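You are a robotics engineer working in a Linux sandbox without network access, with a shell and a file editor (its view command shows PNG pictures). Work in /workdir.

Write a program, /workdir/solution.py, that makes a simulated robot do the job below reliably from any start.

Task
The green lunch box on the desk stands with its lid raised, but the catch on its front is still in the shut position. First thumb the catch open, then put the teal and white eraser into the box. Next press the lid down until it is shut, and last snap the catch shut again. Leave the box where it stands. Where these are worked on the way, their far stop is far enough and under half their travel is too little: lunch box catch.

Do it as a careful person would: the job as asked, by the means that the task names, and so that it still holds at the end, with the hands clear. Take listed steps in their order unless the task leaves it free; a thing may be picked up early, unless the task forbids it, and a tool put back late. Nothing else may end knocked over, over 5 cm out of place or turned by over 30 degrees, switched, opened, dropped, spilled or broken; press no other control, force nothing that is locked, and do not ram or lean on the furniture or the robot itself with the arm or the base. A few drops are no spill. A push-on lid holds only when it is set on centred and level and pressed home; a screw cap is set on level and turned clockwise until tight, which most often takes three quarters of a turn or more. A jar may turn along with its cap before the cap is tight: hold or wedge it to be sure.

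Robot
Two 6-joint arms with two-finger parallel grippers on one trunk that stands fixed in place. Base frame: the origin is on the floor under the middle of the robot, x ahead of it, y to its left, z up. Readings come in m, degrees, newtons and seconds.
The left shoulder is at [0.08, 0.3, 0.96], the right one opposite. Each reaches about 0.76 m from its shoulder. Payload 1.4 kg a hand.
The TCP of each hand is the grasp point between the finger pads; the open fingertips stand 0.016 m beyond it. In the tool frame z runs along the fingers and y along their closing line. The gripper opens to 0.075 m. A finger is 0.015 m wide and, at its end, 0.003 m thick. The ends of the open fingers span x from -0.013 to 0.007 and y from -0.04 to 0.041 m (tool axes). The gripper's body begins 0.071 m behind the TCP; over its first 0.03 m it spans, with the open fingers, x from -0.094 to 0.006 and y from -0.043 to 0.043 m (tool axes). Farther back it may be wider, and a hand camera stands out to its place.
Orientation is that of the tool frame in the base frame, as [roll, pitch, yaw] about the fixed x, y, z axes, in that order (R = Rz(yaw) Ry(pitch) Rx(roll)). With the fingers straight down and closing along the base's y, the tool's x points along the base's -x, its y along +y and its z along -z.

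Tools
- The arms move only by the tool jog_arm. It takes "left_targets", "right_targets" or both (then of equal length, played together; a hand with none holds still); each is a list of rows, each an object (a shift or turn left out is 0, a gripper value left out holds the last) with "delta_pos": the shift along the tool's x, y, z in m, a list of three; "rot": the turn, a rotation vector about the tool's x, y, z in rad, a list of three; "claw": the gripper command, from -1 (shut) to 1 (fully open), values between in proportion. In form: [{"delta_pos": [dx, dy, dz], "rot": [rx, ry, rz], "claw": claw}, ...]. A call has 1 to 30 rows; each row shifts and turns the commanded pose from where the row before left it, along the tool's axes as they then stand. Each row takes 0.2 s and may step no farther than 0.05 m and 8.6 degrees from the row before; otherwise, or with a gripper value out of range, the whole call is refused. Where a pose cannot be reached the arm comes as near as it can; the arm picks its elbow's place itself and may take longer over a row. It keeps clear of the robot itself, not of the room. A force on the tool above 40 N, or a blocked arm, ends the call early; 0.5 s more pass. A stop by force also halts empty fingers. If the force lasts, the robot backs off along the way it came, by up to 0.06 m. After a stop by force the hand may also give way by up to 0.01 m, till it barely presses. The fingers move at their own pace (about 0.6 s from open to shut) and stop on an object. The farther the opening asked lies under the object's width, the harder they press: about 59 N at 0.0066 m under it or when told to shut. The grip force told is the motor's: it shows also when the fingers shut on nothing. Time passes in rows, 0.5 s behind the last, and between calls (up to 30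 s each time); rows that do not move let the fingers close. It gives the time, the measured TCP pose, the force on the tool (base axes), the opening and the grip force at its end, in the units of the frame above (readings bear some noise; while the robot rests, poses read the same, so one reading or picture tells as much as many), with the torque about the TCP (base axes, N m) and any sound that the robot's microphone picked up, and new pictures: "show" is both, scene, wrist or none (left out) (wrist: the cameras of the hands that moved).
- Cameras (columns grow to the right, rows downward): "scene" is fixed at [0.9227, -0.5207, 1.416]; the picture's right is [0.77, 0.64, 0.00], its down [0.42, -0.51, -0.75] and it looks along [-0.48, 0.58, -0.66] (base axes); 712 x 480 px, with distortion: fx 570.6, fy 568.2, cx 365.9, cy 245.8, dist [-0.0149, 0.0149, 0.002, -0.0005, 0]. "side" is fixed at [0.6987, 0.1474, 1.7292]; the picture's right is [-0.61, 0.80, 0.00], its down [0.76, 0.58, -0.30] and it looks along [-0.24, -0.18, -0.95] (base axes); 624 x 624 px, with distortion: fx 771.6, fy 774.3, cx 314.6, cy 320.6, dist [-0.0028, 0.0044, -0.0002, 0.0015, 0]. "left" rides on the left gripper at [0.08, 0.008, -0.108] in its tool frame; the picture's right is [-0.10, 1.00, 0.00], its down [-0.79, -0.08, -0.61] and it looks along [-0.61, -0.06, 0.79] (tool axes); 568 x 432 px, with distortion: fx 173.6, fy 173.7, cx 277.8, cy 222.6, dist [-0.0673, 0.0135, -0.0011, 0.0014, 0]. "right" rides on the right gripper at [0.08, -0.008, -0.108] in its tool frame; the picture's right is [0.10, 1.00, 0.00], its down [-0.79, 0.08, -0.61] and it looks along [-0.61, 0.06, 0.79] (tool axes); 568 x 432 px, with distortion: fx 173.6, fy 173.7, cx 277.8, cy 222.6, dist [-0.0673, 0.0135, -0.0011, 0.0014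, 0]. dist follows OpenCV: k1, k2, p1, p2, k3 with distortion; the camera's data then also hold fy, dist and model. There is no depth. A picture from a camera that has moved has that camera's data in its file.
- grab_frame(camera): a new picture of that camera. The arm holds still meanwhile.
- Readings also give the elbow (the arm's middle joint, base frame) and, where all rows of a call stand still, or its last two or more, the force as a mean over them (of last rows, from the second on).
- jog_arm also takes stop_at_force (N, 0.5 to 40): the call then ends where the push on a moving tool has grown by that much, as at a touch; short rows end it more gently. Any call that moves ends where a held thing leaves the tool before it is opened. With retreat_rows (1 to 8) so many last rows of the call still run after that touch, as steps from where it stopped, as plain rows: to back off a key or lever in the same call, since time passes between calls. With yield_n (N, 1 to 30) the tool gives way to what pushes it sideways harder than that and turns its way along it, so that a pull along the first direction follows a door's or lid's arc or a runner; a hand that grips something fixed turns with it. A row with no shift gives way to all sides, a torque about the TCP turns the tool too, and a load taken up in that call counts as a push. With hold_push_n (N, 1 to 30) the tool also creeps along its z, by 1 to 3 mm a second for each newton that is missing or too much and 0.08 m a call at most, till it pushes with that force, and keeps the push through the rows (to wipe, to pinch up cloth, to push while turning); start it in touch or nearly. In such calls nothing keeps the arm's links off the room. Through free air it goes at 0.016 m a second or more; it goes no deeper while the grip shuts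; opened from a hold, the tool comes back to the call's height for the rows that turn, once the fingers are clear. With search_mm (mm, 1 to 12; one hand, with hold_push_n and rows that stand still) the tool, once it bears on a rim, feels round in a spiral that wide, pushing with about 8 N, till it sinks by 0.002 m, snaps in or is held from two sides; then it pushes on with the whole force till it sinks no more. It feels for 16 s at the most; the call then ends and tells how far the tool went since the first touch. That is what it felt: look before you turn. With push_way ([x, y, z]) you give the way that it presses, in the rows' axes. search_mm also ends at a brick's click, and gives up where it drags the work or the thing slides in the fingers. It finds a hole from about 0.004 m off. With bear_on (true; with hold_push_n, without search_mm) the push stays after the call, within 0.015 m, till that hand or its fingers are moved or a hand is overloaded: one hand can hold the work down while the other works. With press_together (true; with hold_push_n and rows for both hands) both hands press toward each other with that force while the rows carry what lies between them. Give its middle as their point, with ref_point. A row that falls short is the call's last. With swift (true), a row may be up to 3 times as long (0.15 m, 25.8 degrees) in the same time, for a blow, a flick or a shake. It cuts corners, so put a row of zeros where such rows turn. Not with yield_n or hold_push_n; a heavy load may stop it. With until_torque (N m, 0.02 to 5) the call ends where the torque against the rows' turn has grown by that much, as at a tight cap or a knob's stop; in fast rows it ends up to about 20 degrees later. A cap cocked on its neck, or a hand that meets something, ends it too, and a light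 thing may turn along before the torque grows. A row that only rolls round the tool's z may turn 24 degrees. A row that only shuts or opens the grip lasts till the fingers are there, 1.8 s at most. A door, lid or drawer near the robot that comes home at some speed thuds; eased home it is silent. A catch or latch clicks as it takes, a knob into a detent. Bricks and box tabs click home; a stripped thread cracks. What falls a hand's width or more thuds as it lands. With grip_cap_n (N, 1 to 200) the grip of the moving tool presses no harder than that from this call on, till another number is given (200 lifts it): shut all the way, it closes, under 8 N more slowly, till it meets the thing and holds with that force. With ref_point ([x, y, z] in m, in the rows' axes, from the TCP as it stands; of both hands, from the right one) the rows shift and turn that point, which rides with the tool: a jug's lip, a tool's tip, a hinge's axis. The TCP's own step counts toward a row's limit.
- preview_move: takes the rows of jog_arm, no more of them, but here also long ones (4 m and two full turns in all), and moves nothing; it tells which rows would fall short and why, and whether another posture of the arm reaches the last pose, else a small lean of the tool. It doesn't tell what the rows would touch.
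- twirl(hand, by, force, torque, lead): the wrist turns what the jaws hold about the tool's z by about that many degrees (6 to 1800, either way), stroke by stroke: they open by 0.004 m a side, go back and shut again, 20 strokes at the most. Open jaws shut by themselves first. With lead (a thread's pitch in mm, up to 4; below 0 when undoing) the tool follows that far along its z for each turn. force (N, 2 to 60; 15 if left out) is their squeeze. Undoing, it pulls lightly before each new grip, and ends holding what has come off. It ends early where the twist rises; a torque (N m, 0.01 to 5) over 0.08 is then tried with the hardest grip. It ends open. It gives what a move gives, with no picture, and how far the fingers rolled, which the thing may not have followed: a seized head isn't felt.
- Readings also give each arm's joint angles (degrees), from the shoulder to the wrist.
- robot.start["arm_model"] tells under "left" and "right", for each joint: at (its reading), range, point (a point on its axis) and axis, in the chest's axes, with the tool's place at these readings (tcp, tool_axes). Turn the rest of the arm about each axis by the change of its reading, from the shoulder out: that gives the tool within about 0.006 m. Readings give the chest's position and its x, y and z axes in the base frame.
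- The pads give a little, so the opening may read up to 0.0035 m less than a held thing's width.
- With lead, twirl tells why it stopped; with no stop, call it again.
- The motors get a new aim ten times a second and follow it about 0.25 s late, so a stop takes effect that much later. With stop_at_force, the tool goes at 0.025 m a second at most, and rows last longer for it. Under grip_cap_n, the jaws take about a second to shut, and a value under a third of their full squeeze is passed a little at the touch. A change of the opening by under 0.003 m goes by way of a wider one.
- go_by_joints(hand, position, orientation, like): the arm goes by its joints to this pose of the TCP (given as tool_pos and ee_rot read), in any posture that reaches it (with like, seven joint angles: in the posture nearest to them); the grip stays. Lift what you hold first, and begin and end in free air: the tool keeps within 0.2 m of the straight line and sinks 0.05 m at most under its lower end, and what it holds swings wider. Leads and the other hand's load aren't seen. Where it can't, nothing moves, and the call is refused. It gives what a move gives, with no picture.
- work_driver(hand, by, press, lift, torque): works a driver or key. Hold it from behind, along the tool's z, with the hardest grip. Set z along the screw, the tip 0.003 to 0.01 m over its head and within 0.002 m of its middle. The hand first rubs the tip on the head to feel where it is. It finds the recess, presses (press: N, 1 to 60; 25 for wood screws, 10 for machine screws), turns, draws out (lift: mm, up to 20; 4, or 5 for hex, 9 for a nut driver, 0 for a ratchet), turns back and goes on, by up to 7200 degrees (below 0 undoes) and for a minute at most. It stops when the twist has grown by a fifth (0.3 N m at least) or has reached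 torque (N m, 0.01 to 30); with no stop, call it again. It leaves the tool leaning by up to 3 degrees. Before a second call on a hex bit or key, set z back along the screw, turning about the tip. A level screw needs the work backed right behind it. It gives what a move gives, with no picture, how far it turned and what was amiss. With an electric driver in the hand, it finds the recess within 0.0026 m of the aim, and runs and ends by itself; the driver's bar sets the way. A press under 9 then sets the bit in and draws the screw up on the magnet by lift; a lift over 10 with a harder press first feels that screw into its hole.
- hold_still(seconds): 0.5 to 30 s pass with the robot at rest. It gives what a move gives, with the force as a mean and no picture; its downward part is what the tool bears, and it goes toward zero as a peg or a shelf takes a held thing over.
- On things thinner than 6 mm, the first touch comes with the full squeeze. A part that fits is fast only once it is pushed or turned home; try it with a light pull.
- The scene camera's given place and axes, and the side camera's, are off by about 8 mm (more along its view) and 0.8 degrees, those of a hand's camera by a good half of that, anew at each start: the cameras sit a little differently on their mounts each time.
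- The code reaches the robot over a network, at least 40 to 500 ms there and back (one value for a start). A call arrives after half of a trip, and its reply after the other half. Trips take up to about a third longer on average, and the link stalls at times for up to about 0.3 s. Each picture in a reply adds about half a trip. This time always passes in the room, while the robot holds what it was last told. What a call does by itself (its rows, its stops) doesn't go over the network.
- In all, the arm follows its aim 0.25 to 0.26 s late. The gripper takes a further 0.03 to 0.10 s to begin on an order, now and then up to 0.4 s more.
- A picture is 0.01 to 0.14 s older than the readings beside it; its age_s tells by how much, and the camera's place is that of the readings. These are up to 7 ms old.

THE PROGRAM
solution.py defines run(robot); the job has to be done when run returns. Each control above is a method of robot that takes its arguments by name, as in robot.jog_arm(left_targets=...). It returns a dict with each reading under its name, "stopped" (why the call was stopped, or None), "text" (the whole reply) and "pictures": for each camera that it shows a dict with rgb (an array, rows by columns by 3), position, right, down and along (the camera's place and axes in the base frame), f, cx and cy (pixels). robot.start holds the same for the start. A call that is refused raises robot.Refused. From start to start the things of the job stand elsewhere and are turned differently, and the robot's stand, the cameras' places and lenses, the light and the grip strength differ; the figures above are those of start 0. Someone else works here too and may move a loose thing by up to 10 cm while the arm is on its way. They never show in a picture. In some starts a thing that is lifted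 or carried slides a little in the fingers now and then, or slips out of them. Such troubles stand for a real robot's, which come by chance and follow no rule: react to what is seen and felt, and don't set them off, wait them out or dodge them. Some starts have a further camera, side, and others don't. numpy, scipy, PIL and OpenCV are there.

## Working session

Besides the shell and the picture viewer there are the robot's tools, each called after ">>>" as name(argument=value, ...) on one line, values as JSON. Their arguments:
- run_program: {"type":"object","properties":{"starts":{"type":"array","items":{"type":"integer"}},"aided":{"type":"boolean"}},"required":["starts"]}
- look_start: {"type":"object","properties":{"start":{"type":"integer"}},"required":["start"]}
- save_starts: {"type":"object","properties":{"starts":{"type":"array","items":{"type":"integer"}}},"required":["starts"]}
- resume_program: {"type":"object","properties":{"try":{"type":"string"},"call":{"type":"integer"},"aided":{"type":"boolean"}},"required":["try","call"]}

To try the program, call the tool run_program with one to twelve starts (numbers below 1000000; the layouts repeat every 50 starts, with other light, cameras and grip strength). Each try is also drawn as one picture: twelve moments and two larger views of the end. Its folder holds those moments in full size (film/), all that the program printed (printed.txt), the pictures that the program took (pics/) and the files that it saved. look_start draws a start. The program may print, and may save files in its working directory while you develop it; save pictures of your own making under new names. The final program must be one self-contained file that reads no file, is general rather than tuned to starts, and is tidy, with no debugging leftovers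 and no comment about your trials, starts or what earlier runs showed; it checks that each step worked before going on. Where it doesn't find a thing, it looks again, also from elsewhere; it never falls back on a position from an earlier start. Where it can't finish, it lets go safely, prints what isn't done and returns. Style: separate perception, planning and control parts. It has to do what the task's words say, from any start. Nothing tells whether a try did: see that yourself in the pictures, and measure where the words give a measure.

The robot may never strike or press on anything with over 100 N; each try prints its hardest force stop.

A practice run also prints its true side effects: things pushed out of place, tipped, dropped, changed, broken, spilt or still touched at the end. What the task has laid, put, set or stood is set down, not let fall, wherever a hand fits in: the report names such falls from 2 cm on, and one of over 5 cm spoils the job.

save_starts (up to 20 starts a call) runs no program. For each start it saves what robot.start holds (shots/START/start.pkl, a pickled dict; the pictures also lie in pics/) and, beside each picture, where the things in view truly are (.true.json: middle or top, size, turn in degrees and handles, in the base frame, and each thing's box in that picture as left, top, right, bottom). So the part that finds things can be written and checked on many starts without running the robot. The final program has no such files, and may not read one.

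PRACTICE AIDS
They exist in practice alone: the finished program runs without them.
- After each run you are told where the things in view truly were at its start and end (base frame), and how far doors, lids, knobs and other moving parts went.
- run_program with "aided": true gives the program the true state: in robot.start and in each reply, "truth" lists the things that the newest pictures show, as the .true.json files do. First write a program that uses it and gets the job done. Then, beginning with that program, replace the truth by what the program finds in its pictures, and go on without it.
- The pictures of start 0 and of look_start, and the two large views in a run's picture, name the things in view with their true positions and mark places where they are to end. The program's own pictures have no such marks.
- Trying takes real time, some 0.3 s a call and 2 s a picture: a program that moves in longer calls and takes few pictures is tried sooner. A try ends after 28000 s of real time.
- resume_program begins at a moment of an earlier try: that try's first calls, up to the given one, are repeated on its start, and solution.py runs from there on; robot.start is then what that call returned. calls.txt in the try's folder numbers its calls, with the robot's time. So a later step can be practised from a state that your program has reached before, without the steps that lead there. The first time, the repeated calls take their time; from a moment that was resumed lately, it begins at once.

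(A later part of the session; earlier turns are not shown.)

```bash
cd /workdir && cat src/3_planning.py
```

```text
# --------------------------------------------------------------------------------------
# Planning
# --------------------------------------------------------------------------------------

def wall_distance(points, low, high, inset):
    """Distance to the thin, round-cornered wall of the box or the lid."""
    corner = np.abs(points[:, :2]) - (0.044, 0.080)
    outward = (np.linalg.norm(np.maximum(corner, 0), axis=1)
               + np.minimum(corner.max(1), 0) - 0.025)
    share = np.clip((points[:, 2] - low) / (high - low), 0, 1)
    across = np.abs(outward + inset[0] + share * (inset[1] - inset[0])) - 0.0015
    beyond = np.maximum(low - points[:, 2], points[:, 2] - high)
    return np.hypot(np.maximum(across, 0), np.maximum(beyond, 0))


def block_distance(points, low, high):
    return np.linalg.norm(points - np.clip(points, low, high), axis=1)


def separation(first, second):
    """Least room between two sets of spheres."""
    return (cdist(first[:, :3], second[:, :3]) - first[:, 3:] - second[:, 3]).min()


def resting(point, R, opening=0.0):
    """The pose with axes R whose lower fingertip rests on a level face at a point."""
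    height = 0.001 + 0.005 * abs(R[2, 0]) + (0.002 + opening / 2) * abs(R[2, 1])
    return Pose.putting(TIP, point + height * UP, R)


def outward_sign(side):
    return 1 if side == "left" else -1


def other_side(side):
    return SIDES[side == "left"]


class Stop:
    """A tool pose to be passed, with the state of the hand and the lid at that moment.

    The first `touching` metres of the fingers are meant to meet the box.
    """

    def __init__(self, pose=None, opening=0.0, touching=0.0, lid=None, load=np.zeros((0, 4))):
        self.pose, self.opening, self.touching = pose, opening, touching
        self.lid, self.load = lid, load


class Plan:
    """Named stops of one arm in the frame of a thing, and what they cost."""

    def __init__(self, side, cost, grip=None, **stops):
        self.side, self.cost, self.grip, self.stops = side, cost, grip, stops
        self.joints = None

    def __getitem__(self, name):
        return self.stops[name].pose


class Grip(NamedTuple):
    """How a hand holds the eraser: its tilt when that lies level, and across which side."""

    side: str
    tilt: float
    lengthwise: bool

    def load(self):
        """Spheres of the eraser in the tool frame once the fingers have squared it."""
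        level = aim(0, self.tilt)
        half = 0.022 * level[1 if self.lengthwise else 0]
        middle = TIP + 0.002 * level[2]
        return np.c_[np.linspace(middle - half, middle + half, 5), np.full(5, 0.012)]

    def release_opening(self):
        return FULL_OPENING if self.lengthwise else ERASER_WIDTH + 0.016


class Planner:
    """Chooses postures and routes that the arms reach and that keep them clear."""

    HOOK = millimetres(-70.5, 0, 59.4)
    LID_RIM = millimetres(-69.7, 0, 45.2)
    LID_BACK = millimetres((-75.3, 0, 52.2), (-66.8, 0, 68.2), (-59.1, 0, 73.8))
    TIPPING_GAP = 0.05
    CARRY_HEIGHT = 0.062
    LEAST_SPARE = np.array([6, 6, 22, 6, 15, 6])
    EASY_SPARE = np.array([20, 20, 50, 20, 35, 20])

    def __init__(self, world):
        self.world = world

    def arm_spheres(self, side, q, stop):
        hand = np.vstack(finger_spheres(stop.opening) + [PALM, WRIST, CAMERA_STALK, stop.load])
        return np.vstack([placed(self.world.tool(side, q), hand)]
                         + self.world.chains[side].link_spheres(q))

    def clearance(self, side, q, stop, other=None):
        """Least room between an arm and the desk, the box and the other arm's spheres."""
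        world = self.world
        spheres, tool = self.arm_spheres(side, q, stop), world.tool(side, q)
        behind_tip = np.maximum(TIP[2] - tool.into(spheres[:, :3])[:, 2], 0)
        local, radii = world.box().into(spheres[:, :3]), spheres[:, 3]
        in_lid = lid_pose(world.lid if stop.lid is None else stop.lid).into(local)
        in_catch = catch_pose(world.catch).into(local)
        box = np.min([wall_distance(local, 0.0, RIM, (0.0085, 0.0015)),
                      wall_distance(in_lid, 0.045, LID_TOP, (0.0015, 0.005)),
                      block_distance(in_lid, (-0.062, -0.096, 0.071), (0.06, 0.096, LID_TOP)),
                      block_distance(in_lid, LID_PARTS[1][0], LID_PARTS[1][-1]),
                      block_distance(in_catch, CATCH_PARTS[0][0], CATCH_PARTS[0][-1]),
                      block_distance(in_catch, CATCH_PARTS[1][0], CATCH_PARTS[1][-1])], axis=0)
        room = min((box - radii)[behind_tip >= stop.touching].min(),
                   (local[:, 2] - radii)[behind_tip > 0.05].min())
        return room if other is None else min(room, separation(spheres, other) - 0.01)

    def rate(self, plan, frame):
        """Solve a plan's stops and add to its cost for strain and for tight places."""
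        stops, plan.joints, spare = list(plan.stops.values()), [], np.inf
        for stop in stops:
            plan.joints.append(self.world.joints_for(plan.side, frame @ stop.pose))
            spare = np.minimum(spare, self.world.chains[plan.side].spare(plan.joints[-1]))
            if np.any(spare < self.LEAST_SPARE):
                return False
        checks = list(zip(plan.joints, stops))[::-1]
        for a, b, first, second in zip(plan.joints, plan.joints[1:], stops, stops[1:]):
            count = 1 + int(np.linalg.norm(second.pose.p - first.pose.p) / 0.022)
            stop = max(first, second, key=lambda stop: stop.touching)
            checks += [(a + (b - a) * k / count, stop) for k in range(1, count)]
        room = np.inf
        for q, stop in checks:
            room = min(room, self.clearance(plan.side, q, stop))
            if room < 0.002:
                return False
        plan.cost += np.sum((np.maximum(self.EASY_SPARE - spare, 0) / 15) ** 2)
        plan.cost += (max(0.016 - room, 0) / 0.006) ** 2
        return True

    def best(self, plans, frame, count=1):
        """The cheapest feasible plans."""
        chosen = []
        for plan in sorted(plans, key=lambda plan: plan.cost):
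            if len(chosen) >= count and plan.cost >= chosen[-1].cost:
                break
            if self.rate(plan, frame):
                chosen = sorted(chosen + [plan], key=lambda plan: plan.cost)[:count]
        return chosen

    def best_pair(self, holds, works):
        """The cheapest plans to hold and to work that keep out of each other's way."""
        box, working = self.world.box(), {}
        for side in SIDES:
            working[side] = [
                (plan, np.vstack([self.arm_spheres(side, q, Stop()) for q in plan.joints[::2]]))
                for plan in self.best(works(side), box, count=20)]
        least, chosen = np.inf, None
        for hold in sorted(itertools.chain(*map(holds, SIDES)), key=lambda plan: plan.cost):
            partners = working[other_side(hold.side)]
            if partners and hold.cost + partners[0][0].cost < least and self.rate(hold, box):
                spheres = self.arm_spheres(hold.side, hold.joints[-1], Stop())
                for work, swept in partners:
                    if hold.cost + work.cost >= least:
                        break
                    room = separation(spheres, swept)
                    cost = hold.cost + work.cost + (max(0.035 - room, 0) / 0.01) ** 2
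                    if room > 0.01 and cost < least:
                        least, chosen = cost, (hold, work)
        if chosen is None:
            raise GiveUp("the two hands cannot both reach the box")
        return chosen

    def bearing(self, side, point):
        """The heading, in the box frame, along which an arm reaches a point of that frame."""
        world = self.world
        return world.chains[side].azimuth(world.box().out(point)) - world.box_yaw

    def presses(self, side, places, height):
        """Ways to bear down with the shut fingertips on a level face of the box."""
        sign, on_lid = outward_sign(side), height > RIM
        for x, y in places:
            point = np.array([x, sign * y, height])
            bearing = self.bearing(side, point)
            for swing, tilt, roll in itertools.product((-15, 0, 15, 30), range(20, 61, 10),
                                                       (0, -45, 45, -90, 90)):
                R = aim(bearing - sign * swing, tilt, roll)
                press, lid = resting(point, R), 0.0 if on_lid else None
                rise = (max(RIM - height, 0) + 0.03) * UP - 0.025 * R[:, 2]
                cost = (swing / 25) ** 2 + (tilt / 40) ** 2 + (roll / 120) ** 2 + (y / 0.08) ** 2
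                yield Plan(side, cost, above=Stop(press.shifted(rise), lid=lid),
                           near=Stop(press.shifted(0.015 * UP), lid=lid),
                           press=Stop(press, touching=0.035 * on_lid, lid=lid))

    def floor_holds(self, side):
        places = itertools.product((-0.025, -0.01, 0.01), (0.025, 0.045, 0.065))
        return self.presses(side, places, FLOOR)

    def lid_holds(self, side):
        return self.presses(side, itertools.product((-0.035, -0.015), (0.03, 0.06)), LID_TOP)

    def catch_openings(self, side):
        """Ways to hook the shut fingers behind the catch and lay it over."""
        plate = catch_pose(CATCH_TRAVEL).out(millimetres(-76, 0, 51))
        for heading, tilt in itertools.product(range(-40, 41, 10), range(15, 61, 5)):
            R = aim(heading, tilt)
            hook = Pose.putting(millimetres(6, 0, 2), self.HOOK, R)
            flat = Pose.putting(TIP, plate, R)
            cost = (heading / 18) ** 2 + ((tilt - 20) / 25) ** 2
            yield Plan(side, cost,
                       above=Stop(hook.shifted(millimetres(0, 0, 45))),
                       behind=Stop(hook.shifted(millimetres(7, 0, 4)), touching=0.04),
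                       hook=Stop(hook, touching=0.04),
                       over=Stop(flat.shifted(millimetres(0, 0, 16)), touching=0.06),
                       flat=Stop(flat, touching=0.06))

    def catch_closings(self, side):
        """Ways to wedge the shut fingers under the catch, raise it and push it home."""
        path = dict(before=(-125, 30), low=(-118, 13), under=(-96, 13), rising=(-96, 30),
                    upright=(-91, 43), home=(-80, 50))
        for heading, tilt, roll in itertools.product(range(-30, 31, 10), range(35, 61, 5),
                                                     (-90, 90)):
            R = aim(heading, tilt, roll)
            cost = (heading / 15) ** 2 + ((tilt - 52) / 12) ** 2
            yield Plan(side, cost, **{
                name: Stop(Pose.putting(TIP, millimetres(x, 0, z), R), touching=0.05, lid=0.0)
                for name, (x, z) in path.items()})

    def behind_lid(self, R, angle, corner, gap):
        """The pose whose upper finger passes by a gap over a corner of the lid's front."""
        along, upper = R[:, 2], R[:, 1] * np.sign(R[2, 1])
        point = lid_pose(angle).out(self.LID_BACK[corner])
        return Pose.putting(TIP, point + 0.017 * along + (gap - self.TIPPING_GAP / 2) * upper, R)

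    def under_lid(self, R, angle, depth):
        """The pose whose lower finger carries the lid's rim, so far behind its tip."""
        along, upper = R[:, 2], R[:, 1] * np.sign(R[2, 1])
        rim = lid_pose(angle).out(self.LID_RIM)
        return Pose.putting(TIP, rim + depth * along + FULL_OPENING / 2 * upper, R)

    def lid_closings(self, side, bite):
        """Ways to straddle the lid's edge, tip it forward and lower it on one finger."""
        start, gap = self.world.lid, self.TIPPING_GAP
        for heading, first, last, roll in itertools.product(
                range(-20, 21, 10), range(30, 81, 5), (50, 58, 66), (-90, 90)):
            def axes(angle):
                return aim(heading, np.interp(angle, (10, start), (last, first)), roll)

            R = axes(start)
            corner = np.argmax(lid_pose(start).out(self.LID_BACK) @ (R[:, 1] * np.sign(R[2, 1])))
            around = self.behind_lid(R, start, corner, 0.012)
            stops = dict(before=Stop(around.shifted(-0.07 * R[:, 2]), gap),
                         around=Stop(around, gap))
            for angle in np.arange(start, 52, -7):
                pose = self.behind_lid(axes(angle), angle, corner, -bite)
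                stops[f"tip {angle:.0f}"] = Stop(pose, gap, 0.085, angle)
            for angle, depth in ((40, 35), (30, 28), (20, 22), (12, 16), (5, 11)):
                pose = self.under_lid(axes(angle), angle, depth / 1000)
                stops[f"lower {angle}"] = Stop(pose, FULL_OPENING, 0.085, angle)
            stops["out"] = Stop(pose.shifted(millimetres(-25, 0, 0)), FULL_OPENING, 0.085, 0.0)
            cost = (heading / 10) ** 2 + ((first - 40) / 15) ** 2 + ((last - 56) / 12) ** 2
            yield Plan(side, cost, **stops)

    def grasps(self, side, eraser):
        """Ways to take the eraser across its width or its length, in its own frame."""
        yaw = np.degrees(np.arctan2(eraser.R[1, 0], eraser.R[0, 0]))
        bearing = self.world.chains[side].azimuth(eraser.p) - yaw
        for swing, tilt in itertools.product(range(-70, 71, 5), range(0, 51, 5)):
            heading = bearing + swing
            skew = abs((heading + 90) % 180 - 90)
            lengthwise = skew > 45
            skew = 90 - skew if lengthwise else skew
            if skew <= (8 if lengthwise else 40):
                opening = FULL_OPENING if lengthwise else 0.045 + 0.0005 * skew
                past_middle = 0.004 * np.sin(np.radians(tilt)) * about_z(heading)[:, 0]
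                pose = resting(past_middle, aim(heading, tilt))
                cost = ((skew / 12) ** 2 + (swing / 40) ** 2 + ((tilt - 20) / 25) ** 2
                        + 3 * lengthwise)
                yield Plan(side, cost, Grip(side, tilt, lengthwise),
                           above=Stop(pose.shifted(self.CARRY_HEIGHT * UP), opening),
                           down=Stop(pose, opening))

    def puts(self, grip, places, leans):
        """Ways to set the held eraser down at places of the box frame."""
        load, opening = grip.load(), grip.release_opening()
        for point, cost in places:
            bearing = self.bearing(grip.side, point)
            for swing, (pitch, roll) in itertools.product((-30, -15, 0, 15, 30), leans):
                R = aim(bearing + swing, grip.tilt + pitch, roll)
                pose = resting(point + 0.0004 * abs(pitch) * UP, R, opening)
                awkward = (swing / 40) ** 2 + (pitch / 8) ** 2 + (roll / 12) ** 2
                yield Plan(grip.side, cost + awkward, grip,
                           above=Stop(pose.shifted(self.CARRY_HEIGHT * UP), opening, load=load),
                           down=Stop(pose, opening, load=load))

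    def put_in_box(self, grip):
        """The best way to set the held eraser on the floor of the box, or None."""
        places = [(np.array([x, y, FLOOR]), (x / 0.04) ** 2 + (y / 0.1) ** 2)
                  for x in (-0.02, 0.0, 0.018) for y in (-0.04, -0.02, 0.0, 0.02, 0.04, 0.055)]
        leans = [(pitch, 0) for pitch in (-20, -10, 0, 5, 10, 20)]
        return next(iter(self.best(self.puts(grip, places, leans), self.world.box())), None)

    def transfer(self, sides, eraser, put_for):
        """The cheapest grasp that has a put to follow, with their cost, or None."""
        least, chosen = np.inf, None
        plans = itertools.chain(*(self.grasps(side, eraser) for side in sides))
        for grasp in sorted(plans, key=lambda plan: plan.cost):
            if grasp.cost < least and self.rate(grasp, eraser) and grasp.cost < least:
                put = put_for(grasp.grip)
                if put and grasp.cost + put.cost < least:
                    least, chosen = grasp.cost + put.cost, grasp
        return chosen and (least, chosen)

    def put_on_desk(self, grip, put_in_box):
        """The best way to leave the eraser beside the box for the other hand, or None."""
        box, options = self.world.box(), []
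        places = [(box.into(box.p + (x, outward_sign(grip.side) * y, 0)), 0.0)
                  for x in (-0.025, 0.0) for y in (0.18, 0.22)]
        for put in self.best(self.puts(grip, places, [(0, 0)]), box, count=20):
            tool = box @ put["down"]
            yaw = np.degrees(np.arctan2(tool.R[1, 1], tool.R[0, 1])) + 90 * (not grip.lengthwise)
            lying = Pose([*tool.out(TIP)[:2], self.world.desk], about_z(yaw))
            onward = self.transfer([other_side(grip.side)], lying, put_in_box)
            if onward:
                put.cost += onward[0]
                options.append(put)
        return min(options, key=lambda put: put.cost, default=None)

    def grasp(self, put_in_box):
        """The best grasp of the eraser, if need be for passing it to the other hand."""
        eraser = self.world.eraser()
        direct = self.transfer(SIDES, eraser, put_in_box)
        if direct:
            return direct[1]
        plans = itertools.chain(*(self.grasps(side, eraser) for side in SIDES))
        for grasp in self.best(plans, eraser, count=4):
            if self.put_on_desk(grasp.grip, put_in_box):
                return grasp
        raise GiveUp("the eraser is out of reach")

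    def route(self, side, start, goal, stop, other):
        """Joint waypoints from start to goal that keep clear, by a detour if need be."""
        world = self.world
        first, last = world.tool(side, start), world.tool(side, goal)
        back, outward = -world.box().R[:, 0], np.array([0, outward_sign(side), 0])
        middle = Pose((first.p + last.p) / 2, world.tool(side, (start + goal) / 2).R)
        detours = [[middle]] if len(stop.load) else [[]]
        for lift, retreat, aside in ((0.02, 0, 0), (0, 0.05, 0), (0.04, 0, 0), (0.04, 0.06, 0),
                                     (0, 0.1, 0.04), (0.08, 0.08, 0.06), (0.14, 0.1, 0.05)):
            shift = lift * UP + retreat * back + aside * outward
            ends = [first.shifted(shift), last.shifted(shift)]
            detours += [[middle.shifted(shift)], ends[:1], ends[1:], ends]
        wanted = min(0.013 if len(stop.load) else 0.025,
                     *(self.clearance(side, q, stop, other) - 0.002 for q in (start, goal)))
        lowest = min(first.p[2], last.p[2]) - 0.01
        best_room, best_path = min(wanted - 0.005, 0.0), None
        for detour in detours:
            path = [start] + [world.joints_for(side, pose) for pose in detour] + [goal]
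            if any(np.any(world.chains[side].spare(q) < self.LEAST_SPARE) for q in path[1:-1]):
                continue
            room = np.inf
            for q in np.vstack([np.linspace(a, b, 2 + int(np.abs(b - a).max() / 2.5))
                                for a, b in zip(path, path[1:])]):
                room = min(room, self.clearance(side, q, stop, other),
                           wanted + world.tool(side, q).p[2] - lowest)
                if room <= best_room:
                    break
            if room >= wanted:
                return path[1:]
            if room > best_room:
                best_room, best_path = room, path[1:]
        if best_path is None:
            raise GiveUp(f"the {side} arm finds no clear route")
        return best_path

    def way_out(self, side, q, stop):
        """The end of a straight move that takes a hand away from whatever is near it."""
        world, tool = self.world, self.world.tool(side, q)
        back = -world.box().R[:, 0]

        def room(shift):
            path = [world.joints_for(side, tool.shifted(share * shift))
                    for share in np.linspace(0.15, 1, 7)]
            if world.chains[side].spare(path[-1]).min() < 3:
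                return -np.inf
            rooms = [self.clearance(side, q, stop) for q in path]
            return min(rooms) + 0.2 * min(rooms[-1], 0.03)

        shifts = [0.065 * UP, 0.065 * UP + 0.02 * back, -0.08 * tool.R[:, 2],
                  0.04 * UP + 0.05 * back, 0.01 * UP + 0.06 * back]
        return tool.shifted(max(shifts, key=room))

    def rest(self, side, height=0.17, inward=5):
        """The joint angles at which an arm waits, clear of the work."""
        sign = outward_sign(side)
        pose = Pose([0.33, sign * 0.36, self.world.desk + height], aim(-sign * inward, 10))
        return self.world.joints_for(side, pose)

    def lookout(self, point):
        """A pose of either hand from which its camera sees a point of the desk, or None."""
        plans = []
        for side, swing, tilt, beyond, height in itertools.product(
                SIDES, (0, -25, 25), (10, 20, 30, 40), (0.0, -0.04, -0.08), (0.1, 0.15)):
            heading = self.world.chains[side].azimuth(point) + swing
            tip = point + height * UP + beyond * about_z(heading)[:, 0]
            cost = (swing / 25) ** 2 + (tilt / 25) ** 2 + (beyond / 0.06) ** 2 + 10 * height
            pose = Pose.putting(TIP, tip, aim(heading, tilt))
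            plans.append(Plan(side, cost, look=Stop(pose, FULL_OPENING)))
        return next(iter(self.best(plans, Pose(np.zeros(3), np.eye(3)))), None)
```

```bash
cd /workdir && cat src/4_control.py && cat src/5_task.py && cat dev/dbg.py dev/build.sh dev/tr.sh
```

```text
# --------------------------------------------------------------------------------------
# Control
# --------------------------------------------------------------------------------------

class Retry(Exception):
    """This attempt at a step has failed; the step may be begun again."""


class Rig:
    """The link to the robot: makes its calls and keeps the latest readings."""

    def __init__(self, robot):
        self.robot, self.reading, self.sounds = robot, robot.start, ""
        self.cameras = [name for name in ("scene", "side") if name in robot.start["pictures"]]
        self.world = World({side: Chain(robot.start, side) for side in SIDES})
        self.joints = {side: chain.read_joints(robot.start)
                       for side, chain in self.world.chains.items()}
        self.arms = {side: Arm(self, side) for side in SIDES}

    def call(self, name, **arguments):
        reply = getattr(self.robot, name)(**arguments)
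        if "left_tool_pos" in reply:
            self.reading = reply
            for side, chain in self.world.chains.items():
                q = chain.read_joints(reply)
                if np.abs(q - self.joints[side]).max() > 0.1:
                    self.world.arm_moved(side, q - self.joints[side])
                self.joints[side] = q
        self.sounds += str(reply.get("heard", ""))
        return reply

    def view(self, name, reply=None):
        reply = reply or self.call("grab_frame", camera=name)
        openings = {side: arm.opening for side, arm in self.arms.items()}
        return View(name, reply["pictures"][name], dict(self.joints), openings)

    def calibrate(self):
        """Find how the hand cameras sit, by watching the fingers open and shut."""
        views = {side: [] for side in SIDES}
        for claw in (0.9, 0.35, -0.2, -0.75):
            rows = [dict(claw=claw)] * 3
            reply = self.call("jog_arm", left_targets=rows, right_targets=rows, show="wrist")
            for side in SIDES:
                self.arms[side].claw = claw
                views[side].append(self.view(side, reply))
        for side, chain in self.world.chains.items():
            stated = chain.read_tool(self.reading).inverse() @ views[side][-1].stated
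            self.world.mounts[side] = calibrate_mount(views[side], stated)


class Arm:
    """Moves one soft arm to true poses, leading its command by friction and by force."""

    STIFFNESS = np.array([80.0, 80.0, 80.0, 10.0, 10.0, 10.0])
    FRICTION_LAG = np.array([0.15, 0.5, 0.4, 0.3, 0.18, 0.2])
    BRISK, SLOW, GENTLE = 0.03, 0.01, 0.005

    def __init__(self, rig, side):
        self.rig, self.world, self.side = rig, rig.world, side
        self.chain = rig.world.chains[side]
        self.command, self.claw = rig.joints[side], 1.0
        self.bias, self.heading = np.zeros(6), np.zeros(6)

    @property
    def q(self):
        return self.rig.joints[self.side]

    @property
    def opening(self):
        return self.rig.reading[self.side + "_opening"]

    @property
    def tool(self):
        return self.world.tool(self.side, self.q)

    @property
    def tip(self):
        return self.tool.out(TIP)

    def rows(self, start, goal, step):
        """Jog rows along a straight line in joint space, none longer than step."""
        for count in itertools.count(1):
            poses = [self.chain.forward(q) for q in np.linspace(start, goal, count + 1)]
            moves = [a.inverse() @ b for a, b in zip(poses, poses[1:])]
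            if all(np.linalg.norm(move.p) <= step
                   and np.linalg.norm(turn_vector(move.R)) <= min(0.13, 6 * step)
                   for move in moves):
                return [dict(delta_pos=move.p.tolist(), rot=turn_vector(move.R).tolist(),
                             claw=self.claw) for move in moves]

    def send(self, commands, step, **options):
        """Play joint commands; a stop on the way ends the attempt."""
        rows = []
        for command in commands:
            command = np.clip(command, self.chain.limits[:, 0] + 2, self.chain.limits[:, 1] - 2)
            rows += self.rows(self.command, command, step)
            self.command = command
        for first in range(0, len(rows), 30):
            reply = self.rig.call("jog_arm", **{self.side + "_targets": rows[first:first + 30]},
                                  **options)
            if reply["stopped"]:
                self.command, self.bias = self.q, np.zeros(6)
                raise Retry(f"the {self.side} arm was {reply['stopped']}")

    def follow(self, path, step, free=True):
        """Go through joint readings; in free air, learn what the command must lead by."""
        commands, q = [], self.q
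        for goal in path:
            self.heading = np.where(np.abs(goal - q) > 0.08, np.sign(goal - q), self.heading)
            commands.append(goal + self.bias + self.heading * self.FRICTION_LAG)
            q = goal
        self.send(commands, step)
        if free:
            self.bias = np.clip(self.bias + q - self.q, -1.5, 1.5)

    def move(self, poses, step=SLOW, free=True):
        """Go through true poses along straight lines."""
        path, start = [], self.tool
        for pose in poses:
            count = 1 + int(start.gap(pose)[0] / 0.025)
            path += [self.world.joints_for(self.side, start.toward(pose, (k + 1) / count))
                     for k in range(count)]
            start = pose
        self.follow(path, step, free)

    def settle(self, pose, tolerance=0.0015, step=SLOW):
        """Move to a true pose and take out what friction leaves of the way."""
        for _ in range(4):
            if np.linalg.norm(pose.out(TIP) - self.tip) < tolerance:
                break
            self.move([pose], step)

    def press(self, pose, force, step=SLOW):
        """Lean on what the fingertips meet at a true pose, with a force in base axes."""
        q = self.world.joints_for(self.side, pose)
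        lead = np.degrees(self.chain.tip_levers(q) @ force / self.STIFFNESS)
        self.send([q + self.bias + lead], step)

    def ease(self):
        """Take away the push while the hand stays where it is."""
        self.send([self.q + self.bias], self.SLOW)

    def set_opening(self, opening):
        """Ask for an opening, which the fingers take on during the next move."""
        self.claw = float(np.clip(2 * opening / FULL_OPENING - 1, -1, 1))

    def grip(self, opening, force=200):
        self.set_opening(opening)
        rows = [dict(claw=self.claw)] * 4
        self.rig.call("jog_arm", **{self.side + "_targets": rows}, grip_cap_n=force)


# --------------------------------------------------------------------------------------
# The job
# --------------------------------------------------------------------------------------

class Job:
    """The four steps, each of which is checked and begun again if it did not work."""

    HOLD_FORCE = 8.0
    GRIP_FORCE = 25
    ATTEMPTS = 4

    def __init__(self, robot):
        self.rig = Rig(robot)
        self.world, self.arms = self.rig.world, self.rig.arms
        self.planner = Planner(self.world)
        self.steps = [("open the catch", self.open_catch),
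                      ("put the eraser into the box", self.stow_eraser),
                      ("shut the lid", self.shut_lid),
                      ("snap the catch shut", self.shut_catch)]

    def do(self):
        self.rig.calibrate()
        self.find_box()
        while self.steps:
            for attempt in range(self.ATTEMPTS):
                try:
                    self.steps[0][1]()
                    break
                except Retry as trouble:
                    print(f"Trying again to {self.steps[0][0]}: {trouble}.")
                    self.withdraw()
                    self.find_box()
            else:
                raise GiveUp("every attempt failed")
            self.steps.pop(0)

    def all_views(self):
        return [self.rig.view(name) for name in self.rig.cameras + list(SIDES)]

    def find_box(self):
        views = self.all_views()
        if not self.world.find_box(views):
            raise GiveUp("the lunch box is not to be seen")

    def look(self, *arms, fixed=False, catch=False):
        """Check the box through the arms' cameras, and through the fixed ones if asked."""
        names = [arm.side for arm in arms] + (self.rig.cameras if fixed else [])
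        if not self.world.track_box([self.rig.view(name) for name in names], catch):
            raise Retry("the box is not where it was")

    def other_spheres(self, arm):
        other = self.arms[SIDES[arm.side == "left"]]
        return self.planner.arm_spheres(other.side, other.q, Stop(opening=other.opening))

    def travel(self, arm, q, stop, low=False):
        """Take an arm through free air to joint readings."""
        arm.follow(self.planner.route(arm.side, arm.q, q, stop, self.other_spheres(arm), low),
                   Arm.BRISK)

    def approach(self, plan, name):
        """Take an arm to a stop that lies clear of the box, and put it right by sight."""
        arm, stop = self.arms[plan.side], plan.stops[name]
        arm.set_opening(stop.opening)
        short = (self.world.box() @ stop.pose).shifted(0.012 * UP - 0.012 * self.box_axis(0))
        self.travel(arm, self.world.joints_for(arm.side, short), stop)
        self.look(arm, fixed=True)
        arm.settle(self.world.box() @ stop.pose, 0.003)
        return arm

    def box_axis(self, index):
        return self.world.box().R[:, index]

    def park(self, arm):
        rest = self.planner.rest(arm.side)
        if np.abs(rest - arm.q).max() > 3:
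            self.travel(arm, rest, Stop(opening=arm.opening))

    def withdraw(self):
        """Take both hands off the things and to their rests."""
        for arm in sorted(self.arms.values(), key=lambda arm: np.abs(arm.command - arm.q).max()):
            stop = Stop(opening=arm.opening)
            if self.planner.clearance(arm.side, arm.q, stop) < 0.02 or arm.tip[2] < self.world.desk + 0.04:
                arm.ease()
                arm.move([self.planner.way_out(arm.side, arm.q, stop)])
        for arm in self.arms.values():
            self.park(arm)

    def hold_down(self, plan):
        """Pin the box to the desk with one hand's fingertips."""
        arm = self.approach(plan, "above")
        arm.settle(self.world.box() @ plan["near"], 0.003)
        self.look(arm)
        press = self.world.box() @ plan["press"]
        arm.move([press], Arm.GENTLE, free=False)
        arm.press(press, -self.HOLD_FORCE * UP)
        self.world.box_touched()
        return arm

    def let_up(self, arm, plan):
        arm.ease()
        arm.move([arm.tool.shifted(0.015 * UP), self.world.box() @ plan["above"]])
        self.world.box_touched()

    def open_catch(self):
        world = self.world
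        hold, work = self.planner.best_pair(self.planner.floor_holds, self.planner.catch_openings)
        holder = self.hold_down(hold)
        arm = self.approach(work, "above")
        arm.settle(world.box() @ work["behind"].shifted(0.012 * UP), 0.003)
        self.look(arm)
        arm.settle(world.box() @ work["behind"], step=Arm.GENTLE)
        hook = world.box() @ work["hook"]
        pull = unit(hook.R[:, 0] - 0.5 * self.box_axis(0))
        arm.move([hook], Arm.GENTLE, free=False)
        for force in (2.5, 3.5, 4.5, 6.0, 7.5, 9.0):
            arm.press(hook, force * pull, Arm.GENTLE)
            if (hook.out(TIP) - arm.tip) @ self.box_axis(0) > 0.012:
                break
        arm.move([world.box() @ work[name] for name in ("over", "flat")], Arm.GENTLE, free=False)
        arm.press(world.box() @ work["flat"], -1.5 * UP, Arm.GENTLE)
        arm.move([world.box() @ work[name] for name in ("over", "above")])
        world.box_touched()
        self.look(arm, fixed=True, catch=True)
        self.park(arm)
        self.let_up(holder, hold)
        self.park(holder)
        if world.catch < 0.8 * CATCH_TRAVEL:
            raise Retry(f"the catch stands at only {world.catch:.0f} degrees")

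    def spot_eraser(self, view, near=None, least=0.6):
        """Update the eraser's place from one view; tells if it was seen there."""
        return self.world.track_eraser(view, near, least)

    def find_eraser(self):
        views = self.all_views()
        if not self.world.track_box(views) and not self.world.find_box(views):
            raise GiveUp("the lunch box is not to be seen")
        if not self.world.find_eraser(views):
            raise GiveUp("the eraser is not to be seen")

    def stow_eraser(self):
        world = self.world
        self.find_eraser()
        options = [option for option in map(self.planner.transfer, SIDES) if option]
        if not options:
            raise GiveUp("the eraser is out of reach")
        grasp, put = min(options, key=lambda option: option[0].cost + option[1].cost)
        arm = self.arms[grasp.side]
        self.pick(arm, grasp)
        self.put(arm, put)

    def look_at_eraser(self, arm):
        view = self.rig.view(arm.side)
        self.world.track_box([view])
        if not self.world.track_eraser(view):
            raise Retry("the eraser is not where it was")

    def pick(self, arm, grasp):
        world, stop = self.world, grasp.stops["above"]
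        arm.set_opening(FULL_OPENING)
        self.travel(arm, world.joints_for(arm.side, (world.eraser() @ stop.pose).shifted(0.015 * UP)),
                    Stop(opening=FULL_OPENING))
        self.look_at_eraser(arm)
        arm.settle((world.eraser() @ grasp["grip"]).shifted(0.03 * UP), 0.003)
        self.look_at_eraser(arm)
        arm.set_opening(stop.opening)
        grip = world.eraser() @ grasp["grip"]
        arm.settle(grip.shifted(0.018 * UP))
        arm.settle(grip, step=Arm.GENTLE)
        arm.grip(0.0, self.GRIP_FORCE)
        if arm.opening < 0.008:
            arm.grip(stop.opening)
            raise Retry("the fingers missed the eraser")
        arm.move([grip.shifted(self.planner.CARRY_HEIGHT * UP)])

    def put(self, arm, put):
        world, stop = self.world, put.stops["above"]
        self.travel(arm, world.joints_for(arm.side, world.box() @ stop.pose), stop, low=True)
        self.look(arm)
        arm.settle((world.box() @ put["put"]).shifted(0.03 * UP), 0.003)
        arm.settle(world.box() @ put["put"], step=Arm.GENTLE)
        arm.grip(stop.opening)
        arm.move([world.box() @ stop.pose])
        world.box_touched()
        self.park(arm)
        self.find_eraser()
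        if not world.in_box(world.eraser().p):
            raise Retry("the eraser is not in the box")

    def shut_lid(self):
        world = self.world
        self.look(*self.arms.values(), fixed=True)
        plans = self.planner.best(
            itertools.chain(*map(self.planner.lid_closings, SIDES)), world.box())
        if not plans:
            raise GiveUp("the lid is out of reach")
        plan = plans[0]
        arm = self.approach(plan, "before")
        arm.settle(world.box() @ plan["around"], 0.002)
        self.look(arm)
        tipping = [name for name in plan.stops if name.startswith("tip")]
        arm.move([world.box() @ plan[name] for name in tipping], Arm.GENTLE, free=False)
        world.box_touched()
        self.look(arm, fixed=True)
        if world.lid > 66:
            raise Retry("the lid did not come forward")
        arm.set_opening(FULL_OPENING)
        lowering = [name for name in plan.stops if name.startswith("lower")]
        arm.move([world.box() @ plan[name] for name in lowering[:-1]], 0.007)
        self.look(arm)
        arm.settle(world.box() @ plan[lowering[-1]], step=Arm.GENTLE)
        arm.move([world.box() @ plan["out"]], 0.003)
        arm.move([(world.box() @ plan["out"]).shifted(0.04 * UP - 0.03 * self.box_axis(0))])
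        self.look(arm, fixed=True)
        self.park(arm)
        if world.lid > 8:
            raise Retry(f"the lid still stands at {world.lid:.0f} degrees")

    def shut_catch(self):
        world = self.world
        hold, work = self.planner.best_pair(self.planner.lid_holds, self.planner.catch_closings)
        holder = self.hold_down(hold)
        arm = self.approach(work, "before")
        self.look(arm)
        arm.settle(world.box() @ work["low"], step=Arm.GENTLE)
        arm.settle(world.box() @ work["under"], step=Arm.GENTLE)
        self.rig.sounds = ""
        arm.move([world.box() @ work[name] for name in ("rising", "upright", "home")],
                 0.004, free=False)
        home = world.box() @ work["home"]
        for force in (2.0, 3.5, 5.0):
            if "click" in self.rig.sounds:
                break
            arm.press(home, force * self.box_axis(0), Arm.GENTLE)
        arm.ease()
        arm.move([home.shifted(-0.03 * self.box_axis(0))])
        world.box_touched()
        self.look(arm, holder, fixed=True, catch=True)
        self.park(arm)
        self.let_up(holder, hold)
        self.park(holder)
        self.look(*self.arms.values(), fixed=True)
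        if world.catch > 8:
            raise Retry(f"the catch still stands at {world.catch:.0f} degrees")


def run(robot):
    job = Job(robot)
    try:
        job.do()
        print("Done: the eraser is in the lunch box, and lid and catch are shut.")
    except (GiveUp, robot.Refused) as reason:
        print(f"Not done: {', '.join(name for name, _ in job.steps)} ({reason}).")


import pickle as _pk, time as _tm
np.set_printoptions(precision=1, suppress=True, linewidth=220)
_LOG = []; _T = {}; _OUT = []
def _say(*a):
    _OUT.append(' '.join(str(x) for x in a))
def _desc(P):
    z=P.R[:,2];tip=P.out(TIP)*1000;az=np.degrees(np.arctan2(z[1],z[0]));t=np.degrees(np.arccos(-z[2]))
    return f"({tip[0]:.0f},{tip[1]:.0f},{tip[2]:.0f} a{az:.0f} t{t:.0f} r{np.degrees(turn_vector(aim(az,t).T@P.R)[2]):.0f})"
def _caller():
    import sys
    f=sys._getframe(2);n=[]
    while f:
        if isinstance(f.f_locals.get('self'),Job) and f.f_code.co_name not in('do','w'): n.append(f.f_code.co_name)
        f=f.f_back
    return '.'.join(n[::-1]).replace('open_catch','oc').replace('stow_eraser','se').replace('shut_lid','sl').replace('shut_catch','sc')
def _wrap(cls,name,after):
    old=getattr(cls,name)
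    def w(self,*a,**k):
        r=old(self,*a,**k);after(self,r,*a,**k);return r
    setattr(cls,name,w)
_N=[0]
def _call(self,r,name,**k):
    _N[0]+=1
    if r.get('truth'):
        for t in (r['truth'] if isinstance(r['truth'],list) else r['truth'].values()): _T[t['name']]=t
    extra={k:v for k,v in r.items() if not k.startswith(('left','right','chest')) and k not in('text','time','truth','pictures','stops so far') and v}
    if extra: _say('   !',_N[0],extra)
_wrap(Rig,'call',_call)
_J=[]
def _send(self,r,*a,**k):
    _J.append((_N[0],self.side,_caller(),self.command.copy(),self.q.copy(),self.heading.copy(),self.bias.copy()))
    J=self.chain.tip_levers(self.q);w=1/np.array([.4,1.,.8,.08,.04,.04]);F=np.linalg.lstsq(J*w[:,None],self.STIFFNESS*np.radians(self.command-self.bias-self.q)*w,rcond=None)[0]
    _say(f"{_N[0]} {self.rig.reading['time']:.0f}s {self.side[0]} {_caller()}",_desc(self.world.box().inverse()@self.tool),'F',F@self.world.box().R,f'op {self.opening*1000:.0f}')
_wrap(Arm,'send',_send)
def _truth():
    if 'lunch box' not in _T: return ''
    b=_T['lunch box'];return f" | true {b['centre'][:2]} {b['yaw']+90} tilt {b['tilt']} lid {_T.get('lunch box lid',{}).get('now')} catch {_T.get('lunch box catch',{}).get('now')}"
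_old_track=World.track_box
def _track(self,views,*a,**k):
    x,P=self.x.copy(),self.P.copy();ok=_old_track(self,views,*a,**k)
    _LOG.append(dict(n=_N[0],kind='box',x=x,P=P,after=self.x.copy(),mounts={k:(m.p,m.R) for k,m in self.mounts.items()},truth=dict(_T),views=[_pack(v) for v in views]))
    jump=[(self.box().into(self.tool(v.name,v.joints[v.name]).out(TIP))-self.box(x).into(self.tool(v.name,v.joints[v.name],x).out(TIP)))*1000 for v in views if v.name in SIDES]
    _say(f"  {_N[0]} BOX[{len(_LOG)-1}]",ok,[v.name[:2] for v in views],np.round(np.array(self.hits)*10),'jump',*jump,f"box {self.x[0]:.3f} {self.x[1]:.3f} {self.x[3]:.1f} lid {self.lid:.1f} catch {self.catch:.1f}",_truth());return ok
World.track_box=_track
def _pack(v):
    return dict(name=v.name,joints=v.joints,openings=v.openings,picture=dict(rgb=v.rgb,position=v.stated.p,right=v.stated.R[:,0],down=v.stated.R[:,1],along=v.stated.R[:,2],f=v.focal[0],fy=v.focal[1],cx=v.centre[0],cy=v.centre[1],dist=v.distortion))
_old_fe=World.fit_eraser
def _fe(self,view,*a,**k):
    x,P=self.x.copy(),self.P.copy();ok=_old_fe(self,view,*a,**k);e=_T.get('eraser')
    _LOG.append(dict(n=_N[0],kind='eraser',x=x,P=P,after=self.x.copy(),mounts={k:(m.p,m.R) for k,m in self.mounts.items()},truth=dict(_T),views=[_pack(view)]))
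    _say(f"  {_N[0]} ERASER[{len(_LOG)-1}]",ok,view.name,f"hits {self.hits[0]:.2f} at {self.x[6]:.3f} {self.x[7]:.3f} {self.x[8]:.0f}",e and (e['centre'],e['yaw'],e['tilt']));return ok
World.fit_eraser=_fe
_wrap(Planner,'best_pair',lambda s,r,*a:_say('PAIR',*[f'{p.side} {p.cost:.1f} {_desc(list(p.stops.values())[-1].pose)}' for p in r]))
_run=run
def run(robot):
    import traceback,builtins
    t=_tm.time();g=globals();g['print']=lambda *a:(_say('>>>',*a),builtins.print(*a))
    try: _run(robot)
    except Exception: print(traceback.format_exc()[-1500:])
    open('trace.txt','w').write('\n'.join(_OUT)+'\n');_pk.dump(dict(log=_LOG,joints=_J,start={k:v for k,v in robot.start.items() if k!='pictures'}),open('log.pkl','wb'))
    builtins.print('calls',_N[0],'real',round(_tm.time()-t))
cd /workdir; cat src/[1-5]_*.py $1 > solution.py; python3 -m pyflakes solution.py 2>/dev/null; python3 -c "import ast;ast.parse(open('solution.py').read())"
# usage: tr.sh rundir from to : compact trace
awk -v a=$2 -v b=$3 '{n=$1+0; if($1=="!")n=$2+0; if(n>0)c=n; if(c>=a&&c<=b)print}' /workdir/runs/$1/trace.txt | sed "s/\['//;s/', '/ /g;s/'\]//;s/  */ /g;s/\.approach/.ap/;s/\.travel/.tr/;s/hold_down/hd/;s/ tilt 0//;s/ op 0$//" | cut -c1-190
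```

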